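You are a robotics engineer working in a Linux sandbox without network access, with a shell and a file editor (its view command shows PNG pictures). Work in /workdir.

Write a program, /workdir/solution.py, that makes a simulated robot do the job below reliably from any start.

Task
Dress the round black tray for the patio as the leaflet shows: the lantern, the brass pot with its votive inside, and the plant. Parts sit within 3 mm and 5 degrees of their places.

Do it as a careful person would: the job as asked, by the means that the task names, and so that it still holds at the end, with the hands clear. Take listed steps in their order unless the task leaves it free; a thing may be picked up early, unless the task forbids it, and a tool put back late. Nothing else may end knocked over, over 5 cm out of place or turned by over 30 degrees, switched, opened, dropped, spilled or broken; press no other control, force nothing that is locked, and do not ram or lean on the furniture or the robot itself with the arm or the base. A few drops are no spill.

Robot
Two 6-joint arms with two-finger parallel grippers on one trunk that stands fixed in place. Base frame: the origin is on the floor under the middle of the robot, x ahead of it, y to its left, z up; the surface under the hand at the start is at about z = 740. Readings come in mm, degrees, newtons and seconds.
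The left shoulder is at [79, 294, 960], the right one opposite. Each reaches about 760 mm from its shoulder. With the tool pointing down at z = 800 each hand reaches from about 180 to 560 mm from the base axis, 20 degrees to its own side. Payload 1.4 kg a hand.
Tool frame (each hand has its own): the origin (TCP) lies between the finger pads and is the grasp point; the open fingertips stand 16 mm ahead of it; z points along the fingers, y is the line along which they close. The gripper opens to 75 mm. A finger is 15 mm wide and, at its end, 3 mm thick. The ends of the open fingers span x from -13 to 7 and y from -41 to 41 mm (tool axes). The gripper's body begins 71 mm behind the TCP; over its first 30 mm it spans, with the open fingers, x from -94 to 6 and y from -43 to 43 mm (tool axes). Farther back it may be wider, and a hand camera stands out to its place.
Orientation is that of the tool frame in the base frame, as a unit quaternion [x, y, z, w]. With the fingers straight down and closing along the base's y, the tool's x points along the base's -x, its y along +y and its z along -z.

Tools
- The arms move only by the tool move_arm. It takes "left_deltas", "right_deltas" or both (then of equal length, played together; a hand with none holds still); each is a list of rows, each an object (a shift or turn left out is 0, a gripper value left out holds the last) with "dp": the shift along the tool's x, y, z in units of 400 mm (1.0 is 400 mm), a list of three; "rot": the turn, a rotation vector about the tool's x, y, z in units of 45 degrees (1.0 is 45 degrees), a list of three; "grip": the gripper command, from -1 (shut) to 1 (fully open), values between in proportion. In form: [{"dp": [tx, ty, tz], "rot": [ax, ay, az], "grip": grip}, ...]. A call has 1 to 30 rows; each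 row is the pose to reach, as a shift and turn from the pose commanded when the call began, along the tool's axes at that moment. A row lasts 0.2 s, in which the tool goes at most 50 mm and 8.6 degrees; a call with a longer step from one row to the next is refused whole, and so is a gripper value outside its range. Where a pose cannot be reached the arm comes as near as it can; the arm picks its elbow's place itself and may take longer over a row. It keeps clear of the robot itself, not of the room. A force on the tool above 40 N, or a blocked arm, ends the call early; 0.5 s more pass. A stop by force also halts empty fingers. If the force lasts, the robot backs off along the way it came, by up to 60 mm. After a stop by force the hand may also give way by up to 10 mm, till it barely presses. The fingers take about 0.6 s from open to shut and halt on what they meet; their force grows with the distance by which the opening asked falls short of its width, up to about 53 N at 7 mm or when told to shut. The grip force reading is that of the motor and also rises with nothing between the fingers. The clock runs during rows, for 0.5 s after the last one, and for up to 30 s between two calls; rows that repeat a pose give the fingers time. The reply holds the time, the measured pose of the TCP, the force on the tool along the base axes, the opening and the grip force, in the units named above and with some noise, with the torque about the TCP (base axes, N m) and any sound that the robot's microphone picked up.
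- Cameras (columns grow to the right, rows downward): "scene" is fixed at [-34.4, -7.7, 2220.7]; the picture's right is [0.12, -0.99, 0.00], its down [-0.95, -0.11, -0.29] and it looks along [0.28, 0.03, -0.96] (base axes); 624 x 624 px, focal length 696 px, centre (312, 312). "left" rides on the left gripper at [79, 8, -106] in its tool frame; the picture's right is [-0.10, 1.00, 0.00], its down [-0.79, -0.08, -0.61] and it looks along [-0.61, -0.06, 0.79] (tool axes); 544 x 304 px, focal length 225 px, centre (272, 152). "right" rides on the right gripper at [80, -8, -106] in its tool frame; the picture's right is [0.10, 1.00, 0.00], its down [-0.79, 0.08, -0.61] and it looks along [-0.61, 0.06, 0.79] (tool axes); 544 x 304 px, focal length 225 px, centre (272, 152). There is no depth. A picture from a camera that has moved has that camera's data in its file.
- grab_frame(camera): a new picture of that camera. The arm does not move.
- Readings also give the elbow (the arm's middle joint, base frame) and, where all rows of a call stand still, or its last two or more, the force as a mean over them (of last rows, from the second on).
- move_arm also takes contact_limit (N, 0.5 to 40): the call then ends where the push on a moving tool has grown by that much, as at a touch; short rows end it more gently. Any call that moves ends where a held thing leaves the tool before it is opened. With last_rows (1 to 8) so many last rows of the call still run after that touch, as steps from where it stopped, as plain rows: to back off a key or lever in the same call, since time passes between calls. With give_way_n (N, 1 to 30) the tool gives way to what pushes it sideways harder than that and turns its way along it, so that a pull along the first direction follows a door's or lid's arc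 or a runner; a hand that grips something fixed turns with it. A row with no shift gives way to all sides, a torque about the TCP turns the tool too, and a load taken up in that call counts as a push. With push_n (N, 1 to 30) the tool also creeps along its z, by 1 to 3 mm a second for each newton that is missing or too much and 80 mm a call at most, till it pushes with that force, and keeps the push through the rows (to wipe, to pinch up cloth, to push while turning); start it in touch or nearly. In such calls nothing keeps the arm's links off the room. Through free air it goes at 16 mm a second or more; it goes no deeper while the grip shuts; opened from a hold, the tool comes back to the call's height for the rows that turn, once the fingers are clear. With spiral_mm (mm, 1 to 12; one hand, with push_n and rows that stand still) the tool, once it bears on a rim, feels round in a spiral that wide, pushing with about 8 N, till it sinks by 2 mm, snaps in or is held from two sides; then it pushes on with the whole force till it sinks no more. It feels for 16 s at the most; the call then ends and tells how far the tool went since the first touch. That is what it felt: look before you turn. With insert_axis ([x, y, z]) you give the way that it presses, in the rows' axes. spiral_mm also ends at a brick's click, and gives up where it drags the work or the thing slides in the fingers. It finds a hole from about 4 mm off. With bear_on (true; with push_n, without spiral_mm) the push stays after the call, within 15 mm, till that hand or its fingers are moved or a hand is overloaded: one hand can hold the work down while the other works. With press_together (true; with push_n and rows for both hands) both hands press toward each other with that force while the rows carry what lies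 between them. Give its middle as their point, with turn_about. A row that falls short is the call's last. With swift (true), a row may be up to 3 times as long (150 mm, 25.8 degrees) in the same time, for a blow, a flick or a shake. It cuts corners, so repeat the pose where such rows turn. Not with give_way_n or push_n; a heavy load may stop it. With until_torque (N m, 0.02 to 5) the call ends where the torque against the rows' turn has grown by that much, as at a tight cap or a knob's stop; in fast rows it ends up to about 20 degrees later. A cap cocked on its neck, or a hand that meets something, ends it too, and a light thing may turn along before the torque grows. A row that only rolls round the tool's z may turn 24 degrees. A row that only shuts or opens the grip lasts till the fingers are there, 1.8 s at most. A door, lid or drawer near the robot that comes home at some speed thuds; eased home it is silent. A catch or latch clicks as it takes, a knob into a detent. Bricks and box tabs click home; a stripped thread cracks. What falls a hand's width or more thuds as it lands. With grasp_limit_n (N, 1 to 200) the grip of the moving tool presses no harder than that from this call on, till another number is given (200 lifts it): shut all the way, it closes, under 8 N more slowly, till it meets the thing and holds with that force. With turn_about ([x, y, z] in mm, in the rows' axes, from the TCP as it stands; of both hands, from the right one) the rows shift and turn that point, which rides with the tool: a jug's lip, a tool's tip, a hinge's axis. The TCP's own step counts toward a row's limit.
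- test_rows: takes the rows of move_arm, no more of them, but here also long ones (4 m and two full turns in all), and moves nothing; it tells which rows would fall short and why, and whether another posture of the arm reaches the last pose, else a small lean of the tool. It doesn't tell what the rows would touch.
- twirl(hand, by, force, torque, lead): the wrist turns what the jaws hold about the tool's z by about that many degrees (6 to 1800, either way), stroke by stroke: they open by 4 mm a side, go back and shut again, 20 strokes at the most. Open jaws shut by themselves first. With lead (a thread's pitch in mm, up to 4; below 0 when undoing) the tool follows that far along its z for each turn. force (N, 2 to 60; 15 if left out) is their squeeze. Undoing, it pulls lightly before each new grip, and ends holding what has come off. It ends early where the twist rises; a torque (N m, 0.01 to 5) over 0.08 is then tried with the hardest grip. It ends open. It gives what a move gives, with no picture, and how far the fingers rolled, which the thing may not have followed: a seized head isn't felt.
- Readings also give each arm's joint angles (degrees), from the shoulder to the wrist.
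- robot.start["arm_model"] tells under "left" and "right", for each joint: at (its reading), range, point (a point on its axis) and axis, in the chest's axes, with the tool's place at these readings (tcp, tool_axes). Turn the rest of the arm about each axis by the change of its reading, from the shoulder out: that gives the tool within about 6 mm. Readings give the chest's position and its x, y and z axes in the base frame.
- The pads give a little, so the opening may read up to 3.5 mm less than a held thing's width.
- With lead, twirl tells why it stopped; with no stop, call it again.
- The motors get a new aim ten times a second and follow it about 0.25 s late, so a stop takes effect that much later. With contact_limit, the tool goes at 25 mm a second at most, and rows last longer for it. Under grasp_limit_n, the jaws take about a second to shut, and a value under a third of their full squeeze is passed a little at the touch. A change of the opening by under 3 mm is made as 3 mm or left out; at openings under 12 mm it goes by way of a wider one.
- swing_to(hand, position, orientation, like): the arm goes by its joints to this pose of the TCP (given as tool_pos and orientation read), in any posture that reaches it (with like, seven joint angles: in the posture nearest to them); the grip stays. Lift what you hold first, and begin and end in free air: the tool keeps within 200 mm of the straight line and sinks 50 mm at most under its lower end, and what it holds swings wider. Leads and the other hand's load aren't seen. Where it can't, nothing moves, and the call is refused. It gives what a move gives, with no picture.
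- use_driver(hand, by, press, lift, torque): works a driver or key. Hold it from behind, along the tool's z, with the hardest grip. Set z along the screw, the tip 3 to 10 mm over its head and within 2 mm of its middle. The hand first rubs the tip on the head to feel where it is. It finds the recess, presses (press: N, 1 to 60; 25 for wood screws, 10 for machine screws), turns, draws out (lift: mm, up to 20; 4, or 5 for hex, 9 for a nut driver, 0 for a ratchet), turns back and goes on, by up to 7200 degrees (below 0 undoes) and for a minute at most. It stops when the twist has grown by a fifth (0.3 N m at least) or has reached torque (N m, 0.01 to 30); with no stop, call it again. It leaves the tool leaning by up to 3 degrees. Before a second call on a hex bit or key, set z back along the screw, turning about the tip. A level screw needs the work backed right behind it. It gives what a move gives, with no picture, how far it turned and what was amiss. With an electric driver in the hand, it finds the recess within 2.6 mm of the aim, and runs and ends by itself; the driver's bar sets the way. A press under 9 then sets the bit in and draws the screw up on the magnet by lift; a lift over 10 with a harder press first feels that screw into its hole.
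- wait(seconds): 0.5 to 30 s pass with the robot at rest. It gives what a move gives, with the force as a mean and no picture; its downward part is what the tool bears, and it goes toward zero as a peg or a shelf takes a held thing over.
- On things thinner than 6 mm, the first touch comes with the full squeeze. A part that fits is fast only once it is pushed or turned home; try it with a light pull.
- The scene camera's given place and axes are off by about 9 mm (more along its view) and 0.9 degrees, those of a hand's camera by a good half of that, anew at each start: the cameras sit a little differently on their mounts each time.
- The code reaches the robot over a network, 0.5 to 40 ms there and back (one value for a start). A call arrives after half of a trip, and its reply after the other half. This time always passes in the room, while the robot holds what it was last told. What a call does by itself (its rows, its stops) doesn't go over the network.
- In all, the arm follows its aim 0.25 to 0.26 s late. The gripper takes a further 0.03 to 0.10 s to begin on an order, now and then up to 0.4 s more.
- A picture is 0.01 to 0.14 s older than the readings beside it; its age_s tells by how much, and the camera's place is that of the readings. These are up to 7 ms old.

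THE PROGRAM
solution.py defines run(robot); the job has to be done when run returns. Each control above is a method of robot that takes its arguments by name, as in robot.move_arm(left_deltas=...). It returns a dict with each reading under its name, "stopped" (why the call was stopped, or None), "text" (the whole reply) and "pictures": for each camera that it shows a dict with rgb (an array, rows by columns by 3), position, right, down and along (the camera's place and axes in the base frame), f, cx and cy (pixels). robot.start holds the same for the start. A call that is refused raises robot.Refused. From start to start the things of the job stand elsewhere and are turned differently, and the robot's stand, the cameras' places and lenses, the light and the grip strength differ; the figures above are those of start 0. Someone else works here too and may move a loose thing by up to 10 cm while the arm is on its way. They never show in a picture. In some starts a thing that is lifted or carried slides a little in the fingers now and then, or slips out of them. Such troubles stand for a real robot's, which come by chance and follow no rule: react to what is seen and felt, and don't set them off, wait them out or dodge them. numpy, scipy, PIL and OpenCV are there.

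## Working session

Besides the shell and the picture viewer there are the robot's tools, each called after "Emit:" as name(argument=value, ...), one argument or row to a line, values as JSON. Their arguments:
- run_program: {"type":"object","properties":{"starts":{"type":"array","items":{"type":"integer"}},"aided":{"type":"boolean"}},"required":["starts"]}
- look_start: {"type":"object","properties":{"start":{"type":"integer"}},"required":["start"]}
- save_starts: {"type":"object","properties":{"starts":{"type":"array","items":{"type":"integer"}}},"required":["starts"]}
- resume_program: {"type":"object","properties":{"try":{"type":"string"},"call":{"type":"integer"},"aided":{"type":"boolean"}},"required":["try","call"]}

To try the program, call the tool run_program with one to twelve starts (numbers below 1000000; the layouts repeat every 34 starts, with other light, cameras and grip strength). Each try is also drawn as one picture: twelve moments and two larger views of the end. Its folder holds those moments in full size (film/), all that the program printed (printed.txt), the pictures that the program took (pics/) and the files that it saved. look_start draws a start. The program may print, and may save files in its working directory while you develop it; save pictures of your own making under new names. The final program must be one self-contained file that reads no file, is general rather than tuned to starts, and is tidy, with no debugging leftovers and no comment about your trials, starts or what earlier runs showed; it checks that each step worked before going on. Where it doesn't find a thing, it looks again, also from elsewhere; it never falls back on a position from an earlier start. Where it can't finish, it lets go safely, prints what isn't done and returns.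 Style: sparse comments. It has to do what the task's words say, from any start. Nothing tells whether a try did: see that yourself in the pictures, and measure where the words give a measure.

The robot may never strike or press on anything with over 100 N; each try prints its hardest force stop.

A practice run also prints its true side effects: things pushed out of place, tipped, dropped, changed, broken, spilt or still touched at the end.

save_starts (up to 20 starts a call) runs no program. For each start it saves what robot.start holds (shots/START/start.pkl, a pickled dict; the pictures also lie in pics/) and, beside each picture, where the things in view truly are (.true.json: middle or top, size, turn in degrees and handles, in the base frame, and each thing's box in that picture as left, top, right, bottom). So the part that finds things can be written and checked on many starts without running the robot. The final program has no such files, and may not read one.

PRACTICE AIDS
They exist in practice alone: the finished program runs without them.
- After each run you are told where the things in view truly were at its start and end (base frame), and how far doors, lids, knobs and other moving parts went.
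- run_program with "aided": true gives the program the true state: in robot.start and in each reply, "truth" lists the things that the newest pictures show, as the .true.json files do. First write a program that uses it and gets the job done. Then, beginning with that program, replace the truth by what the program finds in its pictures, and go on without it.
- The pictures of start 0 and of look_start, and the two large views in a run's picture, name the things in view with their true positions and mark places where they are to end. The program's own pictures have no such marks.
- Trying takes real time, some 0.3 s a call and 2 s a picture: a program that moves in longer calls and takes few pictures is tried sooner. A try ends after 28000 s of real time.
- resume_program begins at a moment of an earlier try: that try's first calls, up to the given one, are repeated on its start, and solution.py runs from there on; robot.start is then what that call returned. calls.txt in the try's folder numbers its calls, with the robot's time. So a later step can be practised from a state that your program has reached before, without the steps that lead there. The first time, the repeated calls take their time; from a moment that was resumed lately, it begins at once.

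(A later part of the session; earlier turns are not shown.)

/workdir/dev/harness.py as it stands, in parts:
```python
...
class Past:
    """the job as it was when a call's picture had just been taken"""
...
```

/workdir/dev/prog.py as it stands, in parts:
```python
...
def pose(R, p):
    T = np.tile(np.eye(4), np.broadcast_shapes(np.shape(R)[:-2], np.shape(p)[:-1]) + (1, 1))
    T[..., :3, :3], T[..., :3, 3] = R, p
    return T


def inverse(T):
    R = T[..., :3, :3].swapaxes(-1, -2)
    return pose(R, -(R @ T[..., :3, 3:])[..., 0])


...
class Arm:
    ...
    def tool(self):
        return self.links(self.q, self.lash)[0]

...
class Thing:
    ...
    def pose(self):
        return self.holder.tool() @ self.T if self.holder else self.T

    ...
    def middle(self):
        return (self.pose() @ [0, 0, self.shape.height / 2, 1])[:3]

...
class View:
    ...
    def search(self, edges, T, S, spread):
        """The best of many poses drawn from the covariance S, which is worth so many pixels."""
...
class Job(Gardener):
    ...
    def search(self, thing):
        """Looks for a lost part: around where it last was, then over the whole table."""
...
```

View /workdir/tmp/sheet.png

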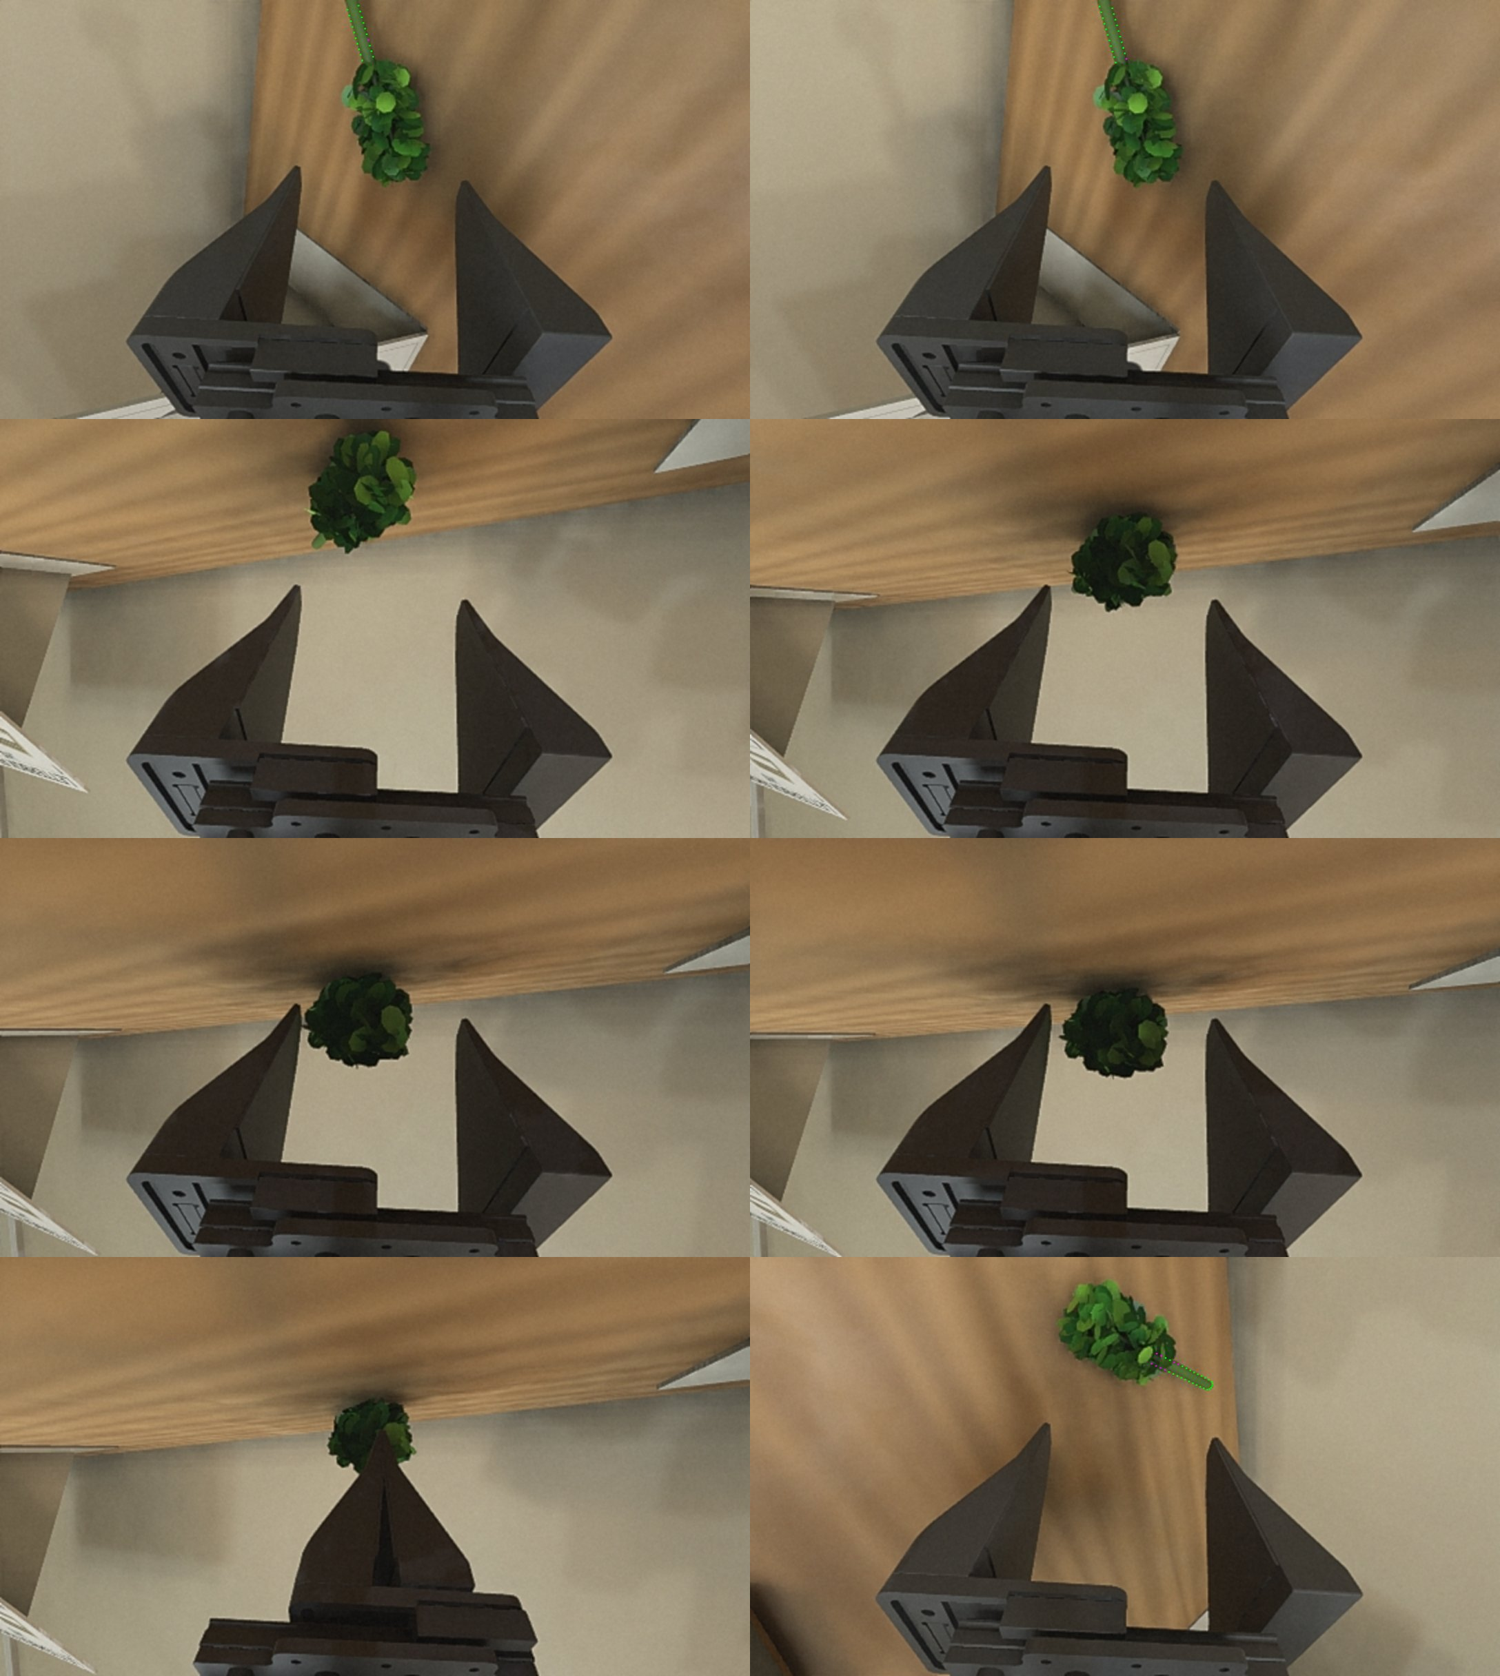

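```bash
cd /workdir && cat dev/harness.py; grep -l "rearrange.*True" runs/*/log.txt; grep -n "rearrange.*True" runs/*/log.txt; cat t92.py
```

```text
import sys,pickle,traceback,time,os,json
import numpy as np,cv2
class Proxy:
    def __init__(s,robot,DBG):
        s.r=robot;s.start=robot.start;s.Refused=robot.Refused;s.log=[('start',{},robot.start)];s.D=DBG;s.seen=[];s.note(robot.start)
    def note(s,r):
        new=r.get('truth') or []
        s.seen=[t for t in s.seen if not any(t['name']==x['name'] and ('sprig' != t['name'][-5:] or np.linalg.norm(np.subtract(t['centre'],x['centre']))<25) for x in new)]+list(new)
        s.D.truth=s.seen
    def __getattr__(s,n):
        if n.startswith('__'): raise AttributeError(n)
        def f(**k):
            r=getattr(s.r,n)(**k);s.D.call+=1;s.log.append((n,k,dict(r,pictures={c:dict(p,png=cv2.imencode('.png',p['rgb'])[1],rgb=None) for c,p in r.get('pictures',{}).items()})))
            if n=='grab_frame': s.note(r)
            return r
        return f
def snapshot(job,name):
    r=job.robot;job.robot=None;pickle.dump(job,open(name,'wb'));job.robot=r
def harness(robot,P,body):
    P.DBG.out=open('log.txt','w');P.DBG.snap=True;P.DBG.snaps={};P.DBG.call=P.DBG.n=0;r=Proxy(robot,P.DBG);t=time.process_time()
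    try: body(r)
    except Exception:
        print(traceback.format_exc()[-600:]);P.dbg(traceback.format_exc())
    P.dbg('END cpu',time.process_time()-t,'calls',P.DBG.call)
    pickle.dump([(n,k,{'truth':x.get('truth')}) for n,k,x in r.log],open('truth.pkl','wb'))
    pickle.dump(r.log,open('log.pkl','wb'));pickle.dump(P.DBG.snaps,open('snaps.pkl','wb'))
def report(P,job,truth=None):
    truth=truth or P.DBG.truth
    for t in job.known():
        c=(t.pose()@[0,0,t.shape.height/2,1])[:3] if t.name!='leaflet' else (t.pose()@[96,0,132,1])[:3]
        m=[x for x in truth if x['name'].endswith(t.name)]
        if m:
            x=min(m,key=lambda x:np.linalg.norm(c-x['centre']));z=t.pose()[:3,2]
            yaw=np.arctan2(z[1],z[0]) if t.name=='sprig' else np.arctan2(*t.pose()[1::-1,0])
            P.dbg('REP',t.name,c,'err',c-x['centre'],'tilt',t.tilt()/P.RAD,x['tilt'],'yaw',yaw/P.RAD,x['yaw'])
    P.dbg('unknown',[t.name for t in [*job.parts.values(),*job.sprigs] if t.T is None])
class Replay:
    """replays a logged run, as long as the calls are of the same kind"""
    class Refused(Exception): pass
    def __init__(s,d): s.log=pickle.load(open(d+'/log.pkl','rb'));s.start=s.log[0][2];s.k=0
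    def __getattr__(s,n):
        if n.startswith('__'): raise AttributeError(n)
        def f(**k):
            s.k+=1;assert s.log[s.k][0]==n,(s.k,n);return s.log[s.k][2]
        return f
def load(P,r,run,call):
    job=pickle.load(open(f'/workdir/runs/{run}/job{call}.pkl','rb'));job.robot=r;P.DBG.call=call
    for t in [*job.parts.values(),*job.sprigs]: t.shape=P.SHAPES[t.name]
    fresh=object.__new__(P.Job);r0=pickle.load(open(f'/workdir/shots/0/start.pkl','rb'))
    class R: start=r0
    fresh.__init__(R)
    for k,v in vars(fresh).items():
        if not hasattr(job,k): setattr(job,k,v)
    for a,b in zip([*job.arms,*job.parts.values(),*job.sprigs],[*fresh.arms,*fresh.parts.values(),*fresh.sprigs]):
        for k,v in vars(b).items():
            if not hasattr(a,k): setattr(a,k,v)
    for n,s in fresh.seats.items(): s.host=job.parts[s.host.name];job.seats[n]=s
    return job

def rgb_of(log,call,name):
    return cv2.imdecode(log[call][2]['pictures'][name]['png'],cv2.IMREAD_COLOR)
class Past:
    """the job as it was when a call's picture had just been taken"""
    def __init__(s,run):
        import glob
        d=sorted(glob.glob(f'/workdir/runs/{run}*'))[0];s.log=pickle.load(open(d+'/log.pkl','rb'));s.snaps=pickle.load(open(d+'/snaps.pkl','rb'));s.dir=d
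    def at(s,call):
        job,arm,first=pickle.loads(s.snaps[call]);pic=dict(s.log[call][2]['pictures'][arm.name]);pic['rgb']=rgb_of(s.log,call,arm.name)
        class R:
            def grab_frame(_,camera): return {'pictures':{camera:pic}}
        job.robot=R();return job,arm,first
runs/017_start0/log.txt
runs/018_start1/log.txt
runs/018_start2/log.txt
runs/023_start116/log.txt
runs/023_start125/log.txt
runs/025_start113/log.txt
runs/025_start114/log.txt
runs/025_start125/log.txt
runs/026_start113/log.txt
runs/027_start131/log.txt
runs/027_start133/log.txt
runs/031_start218/log.txt
runs/034_start320/log.txt
runs/034_start329/log.txt
runs/017_start0/log.txt:161:[322] rearrange 1.51 True
runs/017_start0/log.txt:263:[383] rearrange 1.61 True
runs/018_start1/log.txt:1401:[709] rearrange 6.36 True
runs/018_start2/log.txt:940:[444] rearrange 2.49 True
runs/023_start116/log.txt:903:[439] rearrange 17.4 37 True
runs/023_start116/log.txt:931:[451] rearrange 17.51 37 True
runs/023_start116/log.txt:1052:[518] rearrange 17.7 37 True
runs/023_start125/log.txt:1113:[544] rearrange 19.37 37 True
runs/025_start113/log.txt:1102:[542] rearrange 19.84 37 True
runs/025_start113/log.txt:1164:[577] rearrange 23.96 37 True
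runs/025_start113/log.txt:1230:[617] rearrange 22.21 37 True
runs/025_start114/log.txt:1735:[889] rearrange 16.82 37 True
runs/025_start125/log.txt:1190:[584] rearrange 22.57 37 True
runs/026_start113/log.txt:1166:[584] rearrange 20.63 37 True
runs/027_start131/log.txt:1362:[638] rearrange 18.0 37 True
runs/027_start133/log.txt:1023:[506] rearrange 18.51 37 True
runs/031_start218/log.txt:1013:[495] rearrange 18.31 37 True
runs/031_start218/log.txt:1153:[572] rearrange 18.35 37 True
runs/034_start320/log.txt:1067:[503] rearrange 18.68 37 True
runs/034_start329/log.txt:1662:[812] rearrange 6.83 37 True
# true history of the sprigs and the block: t92.py run from to
import sys,glob,pickle;import numpy as np
d=glob.glob(f'runs/{sys.argv[1]}*')[0];log=pickle.load(open(d+'/log.pkl','rb'));seen=set()
for c,(n,k,r) in enumerate(log):
    for t in r.get('truth') or []:
        if ('sprig' in t['name'] or 'block' in t['name']) and int(sys.argv[2])<=c<=int(sys.argv[3]):
            key=(t['name'][-5:],tuple(np.round(np.array(t['centre'])/3)))
            if key not in seen: seen.add(key);print(c,t['name'][-5:],np.array(t['centre'],int),'tilt',t['tilt'],'yaw',t['yaw'])
```

```bash
cd /workdir && cat src/b_shapes.py src/f_plan.py
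```

```text
# ---------------------------------------------------------------- shapes

FOCAL, CENTRE, WIDTH, HEIGHT = 224.7, np.array([271.5, 151.5]), 544, 304
TINTS = np.float32([[1, -.5, -.5], [-1, -.5, -.7], [.5, -.5, 1], [.15, 0, 1], [0, 1, -.6], [0, -1, .1], [0, 0, 0]])
PALE, DARK, BRASS, GOLD, PINK, GREEN, ANY = range(7)
ALL, NEAR, FAR = 0, 1, -1
IN, OUT, EITHER = 1, -1, 0


class Shape:
    """A profile, revolved about z or drawn out along y, and the edges that show in a picture.

    rings: radius, height, tint, the side that has the tint, the arc that shows[, centre x, y].
    Of several radii and heights, the outermost forms the edge.
    walls: radius and height at both ends, tint. lines: two ends, tint; the tint lies to the left.
    paint: radius, height and colour. fades: a tint that is lost in the hand's shadow.
    give: how far it may be brushed. waist: the height that it rests on when it lies on its side.
    """
    PAD, CELL = 40., .5

    def __init__(self, profile, rings=(), walls=(), lines=(), depth=None, paint=(), kg=0.,
                 tip=False, give=0., fades=None, waist=None):
        self.profile = np.array(profile, float)
        self.rings, self.walls, self.lines, self.depth, self.paint, self.kg = rings, walls, lines, depth, paint, kg
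        self.tip, self.give, self.fades = tip, give, fades
        self.radius, self.height = abs(self.profile[:, 0]).max(), self.profile[:, 1].max()
        self.span = np.sqrt(self.radius ** 2 + self.height ** 2 / 4 + (depth or 0) ** 2 / 4)
        self.on_side = waist and shift(z=self.radius) @ spin(Y, np.pi / 2) @ shift(z=-waist)
        self.corner = np.array([-self.radius, 0]) - self.PAD
        cells = ((np.array([self.radius, self.height]) + self.PAD - self.corner) / self.CELL).astype(int)
        solid = np.zeros(cells[::-1] + 1, np.uint8)
        for side in (1,) if depth else (1, -1):
            cv2.fillPoly(solid, [np.int32(np.round((self.profile * [side, 1] - self.corner) / self.CELL))], 1)
        self.field = (cv2.distanceTransform(1 - solid, cv2.DIST_L2, 5)
                      - cv2.distanceTransform(solid, cv2.DIST_L2, 5) + solid) * self.CELL
        if depth:
            self.skin = np.array([(x, y, z) for x, z in subdivide(self.profile, 40) for y in np.linspace(-depth / 2, depth / 2, 15)])
        else:
            hull = cv2.convexHull(np.float32(np.vstack([self.profile, self.profile * [0, 1]])))[:, 0]
            rim = subdivide(self.profile if self.profile[1, 0] < 5 else np.vstack([hull, hull[:1]]), 22)
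            self.skin = np.vstack([circle(r, z, np.linspace(0, 2 * np.pi, int(r / 3) + 4)[1:]) for r, z in rim if r > 2])

    def distance(self, p):
        across = p[..., X] if self.depth else np.hypot(p[..., X], p[..., Y])
        u, v = (across - self.corner[0]) / self.CELL + .5, (p[..., Z] - self.corner[1]) / self.CELL + .5
        i, j = np.clip(u, 0, self.field.shape[1] - 1), np.clip(v, 0, self.field.shape[0] - 1)
        d = self.field[j.astype(int), i.astype(int)] + .7 * self.CELL * np.maximum(abs(u - i), abs(v - j))
        return np.maximum(d, abs(p[..., Y]) - self.depth / 2) if self.depth else d

    def edges(self, T, plain=False):
        """Points, directions, tints and sides of the edges that face a camera; T is the pose it sees."""
        eye = inverse(T)[:3, 3]
        bearing, rows = np.arctan2(eye[Y], eye[X]), [np.zeros((0, 8))]

        def count(length, middle, most):
            return int(np.clip(length * FOCAL / norm(eye - middle) / 3, 4, most))

        def add(points, way, tint, side):
            rows.append(np.c_[points, way + 0 * points, np.tile([tint, side], (len(points), 1))])

        for r, z, tint, side, arc, *centre in self.rings:
            if plain and centre:
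                continue
            r, z, middle = np.atleast_1d(r), np.atleast_1d(z), np.r_[centre or (0, 0), 0]
            a = bearing + np.linspace(0, 2 * np.pi, max(10, count(2 * np.pi * r[0], middle + [0, 0, z[0]], 140)), endpoint=False)
            out = circle(1, 0, a)
            sight = unit(eye - middle - circle(r[0], z[0], a))
            up = np.sign(sight[0, Z])
            facing = up * (sight * out).sum(1)
            k = (np.outer(up * sight[:, Z], r) - np.outer(facing, z)).argmax(1)
            keep = (abs(sight[:, Z]) > .2) & (arc * facing >= 0)
            add((middle + circle(r[k], z[k], a))[keep], np.cross([0, 0, up], out[keep]), tint, side)
        for r0, z0, r1, z1, tint in self.walls:
            aside = np.hypot(eye[X], eye[Y])
            if aside > 1.5 * max(r0, r1):
                length = np.hypot(r1 - r0, z1 - z0) * aside / norm(eye - [0, 0, z1])
                f = np.linspace(0, 1, count(length, [0, 0, z1], 30))[:, None]
                for side in (1, -1):
                    a = bearing + side * np.arccos(r0 / aside)
                    ends = circle(r0, z0, a), circle(r1, z1, a)
                    add(ends[0] + f * (ends[1] - ends[0]), side * unit(ends[1] - ends[0]), tint, IN)
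                if self.tip:
                    across = circle(1, 0, bearing + np.pi / 2)
                    down, a = np.cross(across, unit(eye)), np.linspace(-1.1, 1.1, 6)[:, None]
                    down *= -np.sign(down[Z])
                    add([0, 0, r0] + r0 * (down * np.cos(a) + across * np.sin(a)), across * np.cos(a) - down * np.sin(a), tint, IN)
        for a, b, tint in self.lines:
            a, b = np.array(a, float), np.array(b, float)
            n = count(norm(b - a), (a + b) / 2, 40)
            add(a + (np.arange(n)[:, None] + .5) / n * (b - a), unit(b - a), tint, IN)
        return np.vstack(rows)

    def sketch(self, eye):
        """A few of the edges, as seen from a point of its own frame."""
        edges = self.edges(shift(*-eye), True)
        edges = edges[~self.hides(edges[:, :3], eye, 2., -.8)]
        return edges[::len(edges) // 40 + 1]

    def hides(self, points, eye, start, skin):
        """Which of these points, given in its own frame, it hides from the eye."""
        sight = unit(eye - points)
        middle = [0, 0, self.height / 2] - points
        nearest = (middle * sight).sum(1)
        hidden = (norm(middle - nearest[:, None] * sight, axis=1) < self.span) & (nearest > -self.span)
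        if hidden.any():
            t = np.maximum(nearest[hidden] - self.span, start)[:, None] + np.arange(0, 2 * self.span, max(1.5, 2 * skin))
            inside = self.distance(points[hidden, None] + sight[hidden, None] * t[..., None]) < skin
            hidden[hidden] = (inside & (t < norm(eye - points[hidden], axis=1)[:, None])).any(1)
        return hidden


def circle(r, z, a):
    return np.stack([r * np.cos(a), r * np.sin(a), z + 0 * a], -1)


def subdivide(points, step):
    points = np.asarray(points, float)
    parts = [np.linspace(a, b, int(norm(b - a) / step) + 1, endpoint=False) for a, b in zip(points, points[1:])]
    return np.vstack(parts + [points[-1:]])


def outline(corners, tint):
    return [(a, b, tint) for a, b in zip(corners, corners[1:])]


HOLES = circle(34.6, 78.1, (45 + 90 * np.arange(4)) * RAD)
SOCKETS = circle(56.6, 40., (45 + 90 * np.arange(4)) * RAD)
FINGER = np.array([[-42, 0, -37.9], [-16.7, 0, 1.6], [-4.5, 0, 15.4], [5.7, 0, 15.3], [7.2, 2.1, 14.1],
                   [9.3, 5.7, -15.4], [12.5, 18.1, -53.8], [17.4, 15.1, -63.2]])
OPEN = 75.
LEAVES, SPRIG_DEPTH = 101., 34.

SHAPES = {
    'tray': Shape(
        [(0, 0), (159.5, 0), (161, 19.5), (157.5, 19.5), (156, 6), (0, 6)],
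        [(160.7, 18, DARK, IN, FAR), (159, 3.5, DARK, IN, NEAR), (155, 8.3, PALE, IN, FAR)],
        paint=[(130, 6, 'black'), (60, 6, 'black')]),
    'lantern base': Shape(
        [(0, 0), (56, 0), (59.5, 4), (59.5, 15.5), (56.2, 15.5), (56.2, 7), (28.2, 7), (28.2, 27.5), (25.3, 27.5), (25.3, 7), (0, 7)],
        [(59.25, 15.3, PALE, IN, ALL), (56.2, 15.1, PALE, OUT, FAR), (28.1, 27.3, PALE, IN, ALL), (25.4, 27.3, PALE, OUT, ALL)],
        paint=[(52, 10, 'white'), (35, 10, 'white'), (4, 20, 'white')], kg=.17),
    'candle': Shape(
        [(0, 0), (23, 0), (23, 79.5), (4, 78), (3, 90), (0, 90)],
        [(22.4, 79.5, PALE, IN, FAR), (22.9, 1.3, PALE, IN, NEAR)], [(23, 6, 23, 76, PALE), (3.8, 81, 2.4, 88, GOLD)],
        paint=[(14, 79, 'cream'), (14, 40, 'cream'), (14, 5, 'cream')], kg=.08, fades=PALE, waist=40),
    'sleeve': Shape(
        [(48.2, 0), (54, 0), (54, 149.5), (48.2, 149.5), (48.2, 0)],
        [(54.1, 148.8, PALE, IN, ALL), (48.2, 149.4, PALE, OUT, ALL), (53.8, .9, PALE, IN, NEAR)], [(54, 5, 54, 145, PALE)],
        paint=[(51, 149, 'white')], kg=.36, waist=75),
    'lantern lid': Shape(
        [(0, 0), (47, 0), (47, 6), (55, 6), (55, 10.5), (41, 15), (40, 21), (9, 25), (11, 27), (11, 42.5), (0, 42.5)],
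        [(55.3, 10.2, PALE, IN, ALL), (40.9, 20.9, PALE, IN, NEAR), (41.2, 16.4, PALE, OUT, NEAR),
         (11.8, 41.2, PALE, OUT, FAR), (10.9, 25.9, PALE, OUT, NEAR)],
        paint=[(48, 12, 'white'), (30, 22, 'white'), (5, 42, 'black')], kg=.13),
    'pot': Shape(
        [(0, 0), (42, 0), (52, 16), (52.5, 61.5), (48.6, 61.5), (48.6, 20), (41, 4.5), (23, 4.5), (23, 12), (21, 12), (21, 4.5), (0, 4.5)],
        [(52.3, 61.3, BRASS, IN, ALL), (49, 61.1, BRASS, OUT, ALL), (41.2, 5, BRASS, IN, FAR),
         (22.3, 12.2, BRASS, OUT, FAR), (20, 5, BRASS, IN, FAR)],
        [(52.2, 20, 52.3, 58, BRASS)], paint=[(46, 60, 'brass'), (25, 30, 'brass')], kg=.2, waist=34),
    'votive': Shape(
        [(0, 0), (20, 0), (20, 43.5), (17.5, 43.5), (17.5, 37), (0, 37)],
        [(19.8, 43, PINK, IN, FAR), (17.8, 37.3, GREEN, IN, FAR), (17.6, 43, GREEN, IN, NEAR), (19.5, .8, PINK, IN, NEAR)],
        [(20, 4, 20, 40, PINK)], paint=[(18.5, 42, 'pink'), (7, 40, 'cream')], kg=.05, fades=PINK, waist=22),
    'pot lid': Shape(
        [(0, 0), (47.5, 0), (47.5, 5), (52.3, 5), (52.3, 9.5), (40, 19), (30, 23), (5, 28), (8.3, 32), (8.3, 44), (0, 44.5)],
        [((52.1, 47, 40, 30), (9.5, 14.6, 19.6, 23), GOLD, IN, ALL), ((8.6, 8.6, 7.9, 6.3), (31.4, 42.7, 44.4, 45.2), ANY, EITHER, ALL)],
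        paint=[(45, 12, 'brass'), (22, 22, 'brass')], kg=.1),
    'planter': Shape(
        [(0, 0), (53, 0), (56.3, 97), (51.1, 97), (51.1, 77.5), (0, 77.5)],
        [(56.6, 96.7, PALE, IN, ALL), (51.1, 96.6, PALE, OUT, ALL)]
        + [(r, z, PALE, side, ALL, x, y) for x, y, z in HOLES for r, side in ((7.05, IN), (4.05, OUT))],
        paint=[(53.8, 97, 'white'), (12, 80, 'moss')], kg=.4, waist=49),
    'sprig': Shape(
        [(0, 0), (3.5, 2), (3.5, 62), (17, 72), (22, 90), (22, 118), (12, 136), (0, 138)],
        walls=[(3.5, 5, 3.5, 55, GREEN)], kg=.02, tip=True, give=4, waist=LEAVES),
    'block': Shape(
        [(-55, 0), (55, 0), (55, 40), (-55, 40)], depth=110,
        lines=outline([(55, 55, 40), (-55, 55, 40), (-55, -55, 40), (55, -55, 40), (55, 55, 40)], PALE),
        rings=[(4.3, z, PALE, OUT, ALL, x, y) for x, y, z in SOCKETS],
        paint=[(48, 40, 'white'), (20, 40, 'white')]),
    'leaflet': Shape(
        [(0, 0), (193, 0), (193, 2), (6, 2), (48, 80), (134, 110), (134, 265)], depth=420,
        lines=outline([(80, 210, 158), (0, 210, 1), (0, -210, 1), (80, -210, 158)], PALE)),
    'hand': Shape(
        [(0, 0), (9, 0), (9, 9)],
        lines=outline((FINGER + [0, OPEN / 2, 0])[::-1], DARK) + outline((FINGER + [0, OPEN / 2, 0]) * [1, -1, 1], DARK)),
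}


# ---------------------------------------------------------------- planning

POST = Shape([(0, 0), (52, 0), (52, 125), (0, 125)])
GUARD = Shape([(-156, 0), (156, 0), (156, 63), (-156, 63)], depth=850)
LOW_ZONE = Shape([(-150, 0), (170, 0), (170, 38), (-150, 38)], depth=500)
TALL_ZONE = Shape([(0, 0), (300, 0), (300, 300), (0, 300)], depth=500)
WALL = Shape([(0, 0), (60, 0), (60, 600), (0, 600)], depth=2000)
PARKED = np.array([72, -5, 95, 80, 0, 0]) * RAD


class Planner(Scene):
    """Collision-free moves and places to look from."""

    def solids(self, ignore=()):
        """The things, the robot's own stand, the wall and the neighbours' stretches of the table."""
        if self.tray.T is None:
            return self.bodies(ignore) + [TRUNK]
        low = 800 + 4 * min(self.setbacks, 4)
        zones = (LOW_ZONE, 0, low), (LOW_ZONE, 0, -low), (TALL_ZONE, 190, 920), (TALL_ZONE, 190, -920), (WALL, 440, 0)
        return self.bodies(ignore) + [TRUNK] + [(zone, shift(*self.tray.spot() + [x, y, 0])) for zone, x, y in zones]

    def clearance(self, arm, q, opening=None, ignore=(), floor=TABLE, alone=False):
        """The least distance to anything, for each row of joint readings. alone: as if it had no load and no partner."""
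        centres, radii, T = arm.balls(q, arm.width if opening is None else opening)
        big = radii >= 15
        as_read = carry(shift(z=-797) @ chain(arm.shoulder, q)[0], hand_dots(OPEN))
        guard = 4 * (GUARD.distance(as_read) - np.maximum(radii[9:], 6.5) - 6).min(-1)
        if arm.held and not alone:
            skin = carry(T @ arm.held.T, arm.held.shape.skin)
            centres, radii = np.concatenate([centres, skin], -2), np.r_[radii, np.zeros(skin.shape[-2])]
            big = np.r_[big, np.arange(skin.shape[-2]) % 9 == 0]
        room = (centres[..., Z] - radii).min(-1) - floor
        room = np.where(room > 0, room * (1 + 2 * alone), room)
        for shape, there in self.solids([arm.held, *ignore]):
            room = np.minimum(room, (shape.distance(carry(inverse(there), centres)) - radii).min(-1) + shape.give)
        post = POST.distance(centres[..., 8:, :] - arm.shoulder + [0, 0, 70]) - radii[8:]
        own = norm(centres[..., 8:, :][..., big[8:], None, :] - centres[..., None, :4, :], axis=-1) - radii[8:][big[8:], None] - 38
        room = np.min([room, guard, post.min(-1), own.min((-1, -2))], 0)
        if alone:
            return room
        theirs, sizes, _ = self.other(arm).balls(self.other(arm).q, self.other(arm).width)
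        keep = (sizes >= 15) | (np.arange(len(sizes)) % 6 == 0)
        few = big | (np.arange(len(radii)) % 6 == 0)
        apart = norm(centres[..., few, None, :] - theirs[keep], axis=-1) - radii[few, None] - sizes[keep] - 20
        return np.minimum(room, apart.min((-1, -2)))

    @staticmethod
    def leg(arm, a, b):
        """Joint readings from a to b: straight and without tipping the hand, if the arm can."""
        ends = arm.links(np.array([a, b]))[0]
        f = np.linspace(0, 1, int(max(norm(ends[1, :3, 3] - ends[0, :3, 3]) / 14, abs(b - a).max() / (4 * RAD))) + 3)[:, None]
        plain = a + f * (b - a)
        R = arm.links(plain)[0][:, :3, :3]
        up = (R @ unit(ends[0, 2, :3] * (1 - f) + ends[1, 2, :3] * f)[..., None])[..., 0]
        level = arm.solve(pose(turn(np.cross(up, [0, 0, 1])) @ R, ends[0, :3, 3] * (1 - f) + ends[1, :3, 3] * f))
        level[[0, -1]] = a, b
        smooth = within(level[1:-1], -RAD).all() and abs(np.diff(level, axis=0)).max() < 12 * RAD
        return level if smooth else plain

    @staticmethod
    def raised(arm, q, height):
        """Readings that put the tool this much higher, as straight above as the arm can."""
        T = arm.links(q)[0]
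        inward = unit((arm.shoulder - T[:3, 3]) * [1, 1, 0])
        for back in (0, 15, 40):
            higher = arm.solve(shift(*inward * back + [0, 0, height]) @ T)
            if within(higher):
                return higher
        return np.clip(q - [0, height / 450, 0, 0, 0, 0], LOW, HIGH)

    def route(self, arm, goal, opening, level, margin=14.):
        """The shortest low way to these readings that keeps clear, if possible above a level, as a list of legs."""
        ends = np.array([arm.q, goal])
        spots = arm.links(ends)[0][:, :3, 3]
        floor = TABLE + 14
        at_ends = self.clearance(arm, ends, opening, floor=floor)
        checked = {}

        def free(a, b):
            key = a.tobytes() + b.tobytes()
            if key not in checked:
                leg = self.leg(arm, a, b)
                T = arm.links(leg)[0]
                needed = margin
                for k in (0, 1):
                    away = np.maximum(norm(T[:, :3, 3] - spots[k], axis=1), 100 * abs(leg - ends[k]).max(1))
                    aside = norm(T[:, :2, 3] - spots[k, :2], axis=1) + 60 * abs(leg - ends[k])[:, [0, 4, 5]].max(1)
                    needed = np.minimum(needed, at_ends[k] - 2 + .08 * away + .3 * aside)
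                checked[key] = leg if (self.clearance(arm, leg, opening, floor=floor) >= needed).all() else None
            return checked[key]

        def attempt(stops):
            stops = [q for k, q in enumerate(stops) if k == 0 or abs(q - stops[k - 1]).max() > 1e-4]
            legs = []
            for a, b in zip(stops, stops[1:]):
                legs.append(free(a, b))
                if legs[-1] is None:
                    return None
            return legs

        top = spots[:, Z].max()
        heights = [(0, 0)] + sorted({tuple(np.maximum(z - spots[:, Z], 0)) for z in np.r_[
            spots[:, Z].min() + np.arange(15, top - spots[:, Z].min(), 25), top + np.array([0, 15, 30, 50, 75, 105, 140, 190])]})
        heights.sort(key=lambda pair: (spots[:, Z] + pair).min() < level)
        stages = [[self.raised(arm, q, h) if h > 1 else q for q, h in zip(ends, pair)] for pair in heights]
        for a, b in stages:
            legs = attempt([arm.q, a, b, goal])
            if legs is not None:
                return legs
        random = np.random.default_rng(0)
        starts = [a for a, _ in stages if attempt([arm.q, a]) is not None]
        stops = [b for _, b in stages if attempt([b, goal]) is not None]
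        for k in range(260):
            a, b = starts[random.integers(len(starts))], stops[random.integers(len(stops))]
            f = random.uniform()
            via = a + f * (b - a) + random.normal(size=6) * (6 + k / 8) * RAD
            if within(via) and (not arm.held or arm.links(via)[0][2, :3] @ arm.tool()[2, :3] > .9 - k / 600):
                legs = attempt([arm.q, a, via, b, goal])
                if legs is not None:
                    return legs
        if margin > 5:
            return self.route(arm, goal, opening, level, 5.)
        raise Trouble(f'no free way for the {arm.name} arm')

    def go(self, arm, goal, opening=None, level=TABLE):
        """Moves to these readings, and sets the empty fingers on the way."""
        legs = self.route(arm, goal, None if opening is None else max(opening, arm.width), level)
        dbg('go', arm.name, len(legs), arm.links(goal)[0][:3, 3], goal / RAD, level=2)
        if legs:
            arm.travel(legs, 26. if arm.held else 42., opening)
        elif opening is not None:
            arm.grip(opening)

    def park(self, arm, insist=True):
        """Swings an arm out to its side, if need be after the other one."""
        goal = PARKED * [arm.side, 1, 1, 1, 1, 1]
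        try:
            if abs(goal - arm.q).max() > 3 * RAD:
                self.go(arm, goal, None if arm.held else OPEN)
        except Trouble:
            if not insist or self.other(arm).hold:
                raise
            self.park(self.other(arm), False)
            self.park(arm, False)

    @staticmethod
    def strain(q):
        """A cost for postures near the joints' limits or with the arm stretched out."""
        spare = np.minimum(q - LOW, HIGH - q)
        spare[..., 2] = np.minimum(spare[..., 2], q[..., 2] - STRETCHED)
        return (np.maximum(1 - spare / (22 * RAD), 0) ** 2).sum(-1) + .15 * (q[..., 4:] ** 2).sum(-1)

    def viewpoints(self, arm, probes, distance, slant=15., bearing=None, twist=None, row=62, lowest=0., through=()):
        """Readings at which these points show well above the fingers, at about this distance and slant; best first."""
        spot = probes.mean(0)
        home = np.arctan2(*(arm.shoulder - spot)[1::-1])
        d, tilt, around, roll = grid(distance * np.array([.85, 1, 1.2, 1.5]), np.arange(0, 80, 9) * RAD,
                                     np.arange(0, 360, 20) * RAD, np.array([0, -30, 30, -60, 60, -90, 90, -125, 125, 180]) * RAD)
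        aimed = shift(*spot) @ spin(Z, home + around + np.pi) @ spin(Y, np.pi - tilt) @ shift(z=-d) @ spin(Z, roll + np.pi / 2)
        tools = aimed @ spin(X, np.arctan2(row - CENTRE[1], FOCAL)) @ inverse(arm.lens())
        q = arm.solve(tools)
        cost = abs(tilt / RAD - slant) / 14 + 3.5 * abs(np.log(d / distance)) + self.strain(q) + .4 * norm(q - arm.q, axis=1)
        if bearing is not None:
            cost += 3 * np.sin(tilt) * abs(wrap(home + around - bearing))
        if twist is not None:
            cost += 3 * abs(q[:, 5] - twist)
        order = np.argsort(cost)
        order = order[within(q[order], 2 * RAD) & (tools[order, Z, 3] > lowest)]
        centres, radii, _ = self.other(arm).balls(self.other(arm).q, self.other(arm).width)
        for first in range(0, len(order), 60):
            batch = order[first:first + 60]
            for k in batch[self.clearance(arm, q[batch], OPEN) > 18]:
                eye = aimed[k, :3, 3]
                ray = np.linspace(probes, eye, 25).reshape(-1, 3)
                if (norm(ray[:, None] - centres, axis=2) > radii + 6).all() and not any(
                        shape.hides(carry(inverse(T), probes), (inverse(T) @ np.r_[eye, 1])[:3], 12., 1.).any() for shape, T in self.bodies(through)):
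                    yield q[k]

    def view_from(self, arm, spot, distance, slant=15., **wishes):
        """Moves the camera to where it sees a spot."""
        self.go_to_any(arm, self.viewpoints(arm, spot + circle(18, 0, np.arange(4) * np.pi / 2), distance, slant, **wishes))

    def go_to_any(self, arm, goals):
        for goal in itertools.islice(goals, 6):
            try:
                return self.go(arm, goal, None if arm.held else OPEN)
            except Trouble as trouble:
                dbg('no way', trouble)
        raise Trouble(f'the {arm.name} camera finds no place to look from')
```

```bash
cd /workdir && cat > t114.py <<'E'
# all rearrangement grasps of sprigs: grasp geometry and outcome
import sys,glob,pickle,re;import numpy as np
sys.path[:0]=['dev'];import prog as P,harness as H
np.set_printoptions(precision=1,suppress=True,linewidth=200)
for d in sorted(glob.glob('runs/02[5-9]*')+glob.glob('runs/03[1-4]*')):
    try: L=open(d+'/log.txt').read().split('\n')
    except: continue
    ks=[i for i,l in enumerate(L) if re.search(r'\] rearrange ',l)]
    if not ks: continue
    try: past=H.Past(d[5:])
    except Exception as e: continue
    for k in ks:
        head=L[k]
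        if 'None' in head: continue
        for j in range(k+1,min(k+120,len(L))):
            if 'gripped sprig' in L[j] or 'TROUBLE' in L[j]: break
        if 'gripped' not in L[j]: print(d[5:],head,'->',L[j][:80]);continue
        g=L[j];call=int(g[1:g.index(']')])
        c=max(x for x in past.snaps if x<=call)
        try: job,arm,first=past.at(c)
        except Exception as e: print('x',e);continue
        s=[t for t in first if t.name=='sprig'][0] if first else None
        G=P.inverse(s.pose())@arm.tool()
        tip=(G@[0,0,15,1])[:3];slant=np.arccos(-G[2,2])/P.RAD;skew=np.arcsin(G[2,1])/P.RAD
        out=[l for l in L[j+1:j+60] if 'TROUBLE' in l or 'lifted' in l][:1]
        T=arm.tool()
        if 'True' in head or G[2,3]>105: print(d[5:],head,'tcp',G[:3,3],'tip',tip,'slant %.0f skew %.0f'%(slant,skew),'pitch %.0f'%(np.arccos(-T[2,2])/P.RAD),'at',s.middle()[:2],g[g.index('grip'):],[o[:70] for o in out])
E
OMP_NUM_THREADS=1 python t114.py 2>&1 | cut -c1-260
```

```text
033_start339 [689] rearrange 0.4 37 False -> [695] TROUBLE Trouble('the sprig is not where it was')
034_start316 [649] rearrange 2.2 37 False -> [655] TROUBLE Trouble('the sprig is not where it was')
034_start320 [425] rearrange 2.37 37 False tcp [ -2.4   3.5 105.7] tip [ 9.9  1.4 97.5] slant 57 skew -0 pitch 34 at [ 702.4 -392. ] gripped sprig 35.7 ['[437] lifted sprig 35.7 [ 0.16  1.97 -0.48 -0.1  -0.28 -0.2 ]']
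034_start320 [503] rearrange 18.68 37 True tcp [ -2.9  -2.2 113. ] tip [  8.6   4.4 105.9] slant 62 skew -42 pitch 40 at [ 733.8 -257.2] gripped sprig 40.9 ['[516] lifted sprig 40.9 [-25.77 -42.82  25.79  18.42   0.38  21.88]']
034_start320 [580] rearrange 6.88 37 False tcp [ -2.9  -2.3 112. ] tip [  6.5   1.1 100.8] slant 42 skew 0 pitch 51 at [ 747.6 -160.7] gripped sprig 36.1 ['[592] lifted sprig 36.1 [ 0.99 -0.03  1.44  0.15  0.14  0.01]']
034_start329 [812] rearrange 6.83 37 True tcp [ -6.6   2.1 125.5] tip [  2.3  -3.1 114.6] slant 44 skew 20 pitch 53 at [ 793.8 -282.7] gripped sprig 0.0 ["[826] TROUBLE Trouble('the sprig is not in the fingers')"]
034_start333 [447] rearrange 3.38 7 False -> [457] TROUBLE Trouble('the sprig is not where it was')
034_start339 [431] rearrange 0.43 37 False -> [437] TROUBLE Trouble('the sprig is not where it was')
```

```bash
cd /workdir && cat src/c_arm.py; grep -n "STRETCHED\|LOW, HIGH" src/a_geom.py; grep -n "def solve" -A45 src/a_geom.py | head -90
```

```text
# ---------------------------------------------------------------- arms

MOUNTS = {'left': (-28.441, -31.367, 91.766), 'right': (-30.581, -27.72, 81.083)}
ZERO, WOBBLE, LASH, FLEX, FOOT, LENS = (slice(6 * k, 6 * k + 6) for k in range(6))
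WOBBLE_SIZE = np.array([.06, .06, .07, .12, .12, .1]) * RAD
STIFFNESS = np.array([80., 80, 80, 10, 10, 10])
FINGER_CUTS = ((16, -4.5, 6, 2.5), (9, -10, 7.5, 3), (1, -17, 8, 3.8), (-8, -23, 9, 5), (-17, -29, 9.5, 6.3),
               (-28, -36, 10.5, 10), (-40, -48, 11.5, 14), (-52, -68, 12.5, 18), (-62, -94, 14, 18))
FINGER_DOTS = np.array([(x, y, z) for z, back, front, thick in FINGER_CUTS
                        for x in np.linspace(back, front, int((front - back) / 22) + 2) for y in (0, thick)])
BODY_BALLS = np.array([(x, y, -76, 15) for x in (-76, -44, -8) for y in (-30, 0, 30)]
                      + [(-44, 0, z, 33) for z in (-100, -130, -160, -185)] + [(-80, 0, -100, 16)]
                      + [(x, 0, -118, 10) for x in (5, 25, 45, 62)] + [(85, 0, -115, 26)], float)
HAND_RADII = np.r_[BODY_BALLS[:, 3], np.zeros(2 * len(FINGER_DOTS))]


def hand_dots(opening):
    finger = FINGER_DOTS + [0, opening / 2, 0]
    return np.vstack([BODY_BALLS[:, :3], finger, finger * [1, -1, 1]])


class Friction:
    """Learns how far each joint's command has to lead the joint."""

    def __init__(self):
        self.x = np.r_[np.zeros(6), .33, .45, .3, 1, 1, 1, 0, -.03, -.04, 0, -.5, 0, 0, .125, .16, .35, .1, 0, 0]
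        self.P = np.diag(np.r_[[.12] * 6, .08, [.15] * 5, 0, .02, .02, .2, .3, 0, 0, .025, .025, .2, .2, 0, 0] ** 2)

    @staticmethod
    def terms(way, torque, per_kg):
        diagonal = [np.eye(6) * v[..., None] for v in (1 + 0 * way, way, torque, way * abs(torque))]
        return np.concatenate(diagonal + [-(per_kg / STIFFNESS / RAD)[..., None]], -1)

    def expect_load(self, kg):
        self.x[-1] = kg
        self.P[-1] = self.P[:, -1] = 0
        self.P[-1, -1] = (kg / 4) ** 2

    def learn(self, terms, lead, travel):
        self.P[:6, :6] += np.diag(np.full(6, .02 ** 2 + .07 ** 2 * min(travel, 1)))
        noise = .17 ** 2 + (lead - terms @ self.x) ** 2 / 6
        gain = self.P @ terms.T @ np.linalg.inv(terms @ self.P @ terms.T + np.diag(noise))
        self.x += gain @ (lead - terms @ self.x)
        self.P -= gain @ terms @ self.P


class Arm:
    """One arm: where it truly is, and moves that make up for its friction."""

    def __init__(self, job, name):
        self.job, self.name, self.side = job, name, 1 if name == 'left' else -1
        self.shoulder = np.array([60., 300. * self.side, 960.])
        self.error = np.zeros(36)
        self.error[LASH] = np.array([-.17, -.07, -.03, -.07, -.09, -.08]) * RAD
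        self.error[FLEX] = np.array([0, .07, .05, .7, 1., 0]) * RAD
        self.error[FOOT] = sigmas((9, 0, -3), (0, -1, 0))
        self.index = job.belief.add(self, np.r_[
            np.array([.8, .8, .8, 2.5, 1.5, 1.5]) * RAD, WOBBLE_SIZE, np.full(6, .05 * RAD),
            np.array([0, .06, .08, .3, .4, 0]) * RAD, sigmas((7, 2, 3), (.4, .6, 0)), sigmas((4.5, 3, 6), .45)])
        start = job.robot.start
        self.q = self.command = self.reading(start)
        self.width, self.opening = start[name + '_width'], OPEN
        camera = np.r_[start['pictures'][name]['position'], 1]
        self.mount = pose(turn(np.array(MOUNTS[name]) * RAD), (inverse(chain(self.shoulder, self.q)[0]) @ camera)[:3])
        self.lash = np.zeros(6)
        self.friction = Friction()
        self.held = self.hold = None
        self.hand_looks = 0

    def nudge(self, step):
        self.error += step

    def reading(self, reply):
        a, s = reply[self.name + '_joint angles'], -self.side
        q = np.array([s * a[0], a[1], a[3], a[4], s * (90 - a[5]), s * a[6]]) * RAD
        T, points, axes = chain(self.shoulder, q)
        J = np.cross(axes, T[:3, 3] - points).T
        return q + J.T @ np.linalg.solve(J @ J.T + 30 ** 2 * 20 * np.eye(3), reply[self.name + '_tool_pos'] - T[:3, 3])

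    def torques(self, q):
        T, points, axes = chain(self.shoulder, q)
        spot = self.held.T @ [0, 0, self.held.shape.height / 2, 1] if self.held else np.array([0, 0, 0, 1.])
        per_kg = load_lever(points, axes, (T @ spot)[..., :3])
        return own_weight(points, axes) + (self.held.shape.kg if self.held else 0) * per_kg, per_kg

    def slack(self, q, lash):
        e = self.error
        return e[ZERO] + e[WOBBLE] + e[LASH] * lash + e[FLEX] * self.torques(q)[0]

    def footing(self):
        return nudged(shift(*self.shoulder), self.error[FOOT]) @ shift(*-self.shoulder)

    def links(self, q, lash=0.):
        T, points, axes = chain(self.shoulder, q + self.slack(q, lash))
        foot = self.footing()
        return foot @ T, carry(foot, points), axes @ foot[:3, :3].T

    def balls(self, q, opening):
        """Centres and radii of balls that cover the links and the hand, and the tool's pose."""
        T, points, axes = self.links(q)
        links = [points[..., k, :] * (1 - f) + points[..., k + 1, :] * f
                 for k, steps in ((1, (.45, .7)), (2, (0, .2, .4, .6, .8)), (3, (0,))) for f in steps]
        links.append(points[..., 4, :] + 55 * axes[..., 4, :])
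        radii = np.r_[np.full(len(links) - 1, 46.), 38, HAND_RADII]
        return np.concatenate([np.stack(links, -2), carry(T, hand_dots(opening))], -2), radii, T

    def tool(self):
        return self.links(self.q, self.lash)[0]

    def lens(self):
        return nudged(self.mount, self.error[LENS])

    def camera(self):
        return self.tool() @ self.lens()

    def solve(self, T, lash=0.):
        """The readings at which the tool truly has these poses."""
        bent = joints_for(self.shoulder, inverse(self.footing()) @ T)
        return bent - self.slack(bent - self.slack(bent, lash), lash)

    def jacobian(self, spot, with_lens=False):
        """How a spot that rides on the tool, or on the camera, depends on all estimates."""
        T, points, axes = self.links(self.q, self.lash)
        joints = np.c_[np.cross(axes, spot - points), axes].T
        lens = lever(spot - (T @ self.lens())[:3, 3]) @ both(T) * with_lens
        J = np.zeros((6, len(self.job.belief.P)))
        J[:, self.index] = np.hstack([joints, joints, joints * self.lash, joints * self.torques(self.q)[0],
                                      lever(spot - points[0]), lens])
        return J

    def moved(self, q, via=()):
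        """Follows the play in the joints to a new reading, and lets the local calibration fade."""
        for step in np.diff([self.q, *via, q], axis=0):
            self.lash = np.clip(self.lash + step / (.2 * RAD), -1, 1)
        keep = np.exp(-norm(q - self.q) / (35 * RAD))
        P, index = self.job.belief.P, self.index[WOBBLE]
        P[index] *= keep
        P[:, index] *= keep
        self.job.belief.loosen(index, WOBBLE_SIZE * np.sqrt(1 - keep ** 2))
        self.error[WOBBLE] *= keep
        self.q = q

    def send(self, commands, opening=None, **limits):
        """Plays joint commands, one to a row. False if the robot cut them short."""
        if opening is not None:
            self.opening = opening
        commands = np.clip(commands, LOW - 2.2 * RAD, HIGH + 2.2 * RAD)
        for first in range(0, len(commands), 30):
            part = commands[first:first + 30]
            steps = inverse(chain(self.shoulder, self.command)[0]) @ chain(self.shoulder, part)[0]
            turns = Rotation.from_matrix(steps[:, :3, :3]).as_rotvec() / (45 * RAD)
            rows = [{'dp': (T[:3, 3] / 400).tolist(), 'rot': w.tolist(), 'grip': 2 * self.opening / OPEN - 1}
                    for T, w in zip(steps, turns)]
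            try:
                self.reply = self.job.robot.move_arm(**{self.name + '_deltas': rows}, **limits)
            except self.job.robot.Refused as refusal:
                raise Trouble(f'a move of the {self.name} arm was refused') from refusal
            self.command, self.width = part[-1], self.reply[self.name + '_width']
            short = any('out of reach' in key for key in self.reply)
            if short or self.reply['stopped']:
                dbg('CUT', self.name, self.reply['stopped'], [k for k in self.reply if 'reach' in k])
                for arm in self.job.arms if self.reply['stopped'] else [self]:
                    arm.command = arm.reading(self.reply)
                return False
        return True

    def play(self, path, opening=None, touching=False, hold=1):
        """Follows joint readings, one to a row, with the commands leading by the friction."""
        path = np.vstack([self.q, path])
        steps = np.diff(path, axis=0)
        way = np.sign(steps) * (abs(steps).sum(0) > .08 * RAD)
        way = np.vstack([way[:1], way])
        for k in range(1, len(way)):
            way[k] = np.where(abs(steps[k - 1]) > .003 * RAD, way[k], way[k - 1])
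        commands = path + Friction.terms(way, *self.torques(path)) @ self.friction.x * RAD
        rows = [self.command]
        for u in commands:
            size = gap(*chain(self.shoulder, np.array([u, rows[-1]]))[0])
            n = int(max(norm(size[:3]) / 46, norm(size[3:]) / (8 * RAD))) + 1
            rows.extend(np.linspace(rows[-1], u, n + 1)[1:])
        done = self.send(rows[1:] + rows[-1:] * hold, opening)
        q = self.reading(self.reply)
        run = np.where(np.logical_and.accumulate((way[1:] == way[-1])[::-1])[::-1], steps, 0).sum(0)
        ran = way[-1] * (run + q - path[-1]) > .15 * RAD
        self.moved(q, [q - run - q + path[-1]] if done and len(steps) > 1 and (abs(run - steps.sum(0)) > .1 * RAD).any() else ())
        if not done:
            raise Trouble(f'the {self.name} arm was stopped')
        if not touching:
            terms = Friction.terms(way[-1], *self.torques(q))
            self.friction.learn(terms[ran], (self.command - q)[ran] / RAD, norm(path[-1] - path[0]))
        dbg('play', self.name[0], len(rows), 'q', q / RAD, 'err', (q - path[-1]) / RAD, 'way', way[-1].astype(int), level=2)

    def travel(self, legs, speed=40., opening=None, touching=False):
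        """Runs along legs of closely spaced joint readings, easing in and out of each."""
        path = []
        for leg in legs:
            T = chain(self.shoulder, leg)[0]
            length = np.maximum(norm(np.diff(T[:, :3, 3], axis=0), axis=1), norm(np.diff(leg, axis=0), axis=1) * 330)
            way = np.r_[0, np.cumsum(length + 1e-9)]
            pace = np.minimum(np.arange(int(way[-1] / speed) + 3) + 1, 3.)
            f = np.cumsum(np.minimum(pace, pace[::-1]))
            path.append(np.column_stack([np.interp(f / f[-1] * way[-1], way, joint) for joint in leg.T]))
        self.play(np.vstack(path), opening, touching)

    def glide(self, goal, speed=2.5, touching=False):
        """A slow straight move that ends as exactly at a tool pose as the joints allow."""
        start, end = self.tool(), self.solve(goal, self.lash)
        end = self.solve(goal, np.clip(self.lash + (end - self.q) / (.2 * RAD), -1, 1))
        step = gap(goal, start)
        f = np.linspace(0, 1, int(np.clip(max(norm(step[:3]), 200 * norm(step[3:])) / speed, 3, 26)) + 1)[:, None]
        path = self.solve(nudged(start, f * step))
        if not np.isfinite(path).all() or not within(end, -2 * RAD):
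            raise Trouble(f'the {self.name} arm cannot reach that far')
        self.play((path + (1 - f) * (self.q - path[0]) + f * (end - path[-1]))[1:], touching=touching)

    def grips(self):
        return self.hold.least < self.width < self.hold.width + 9

    def grip(self, opening, newtons=200):
        """Sets the fingers, with the joints relaxed to the middle of their friction."""
        rest = self.q + Friction.terms(np.zeros(6), *self.torques(self.q)) @ self.friction.x * RAD
        done = self.send(np.linspace(self.command, rest, 3)[[1, 2, 2, 2, 2, 2]], opening, grasp_limit_n=newtons)
        for _ in range(8 * (opening == 0)):
            before = self.width
            done = done and self.send(np.array([rest] * 3))
            if before - self.width < .4:
                break
        self.moved(self.reading(self.reply))
        if not done:
            raise Trouble(f'the {self.name} hand was stopped')
120:STRETCHED = 29 * RAD
154:    return ((q > LOW + spare) & (q < HIGH - spare) & (q[..., 2:3] > STRETCHED + spare)).all(-1)
```

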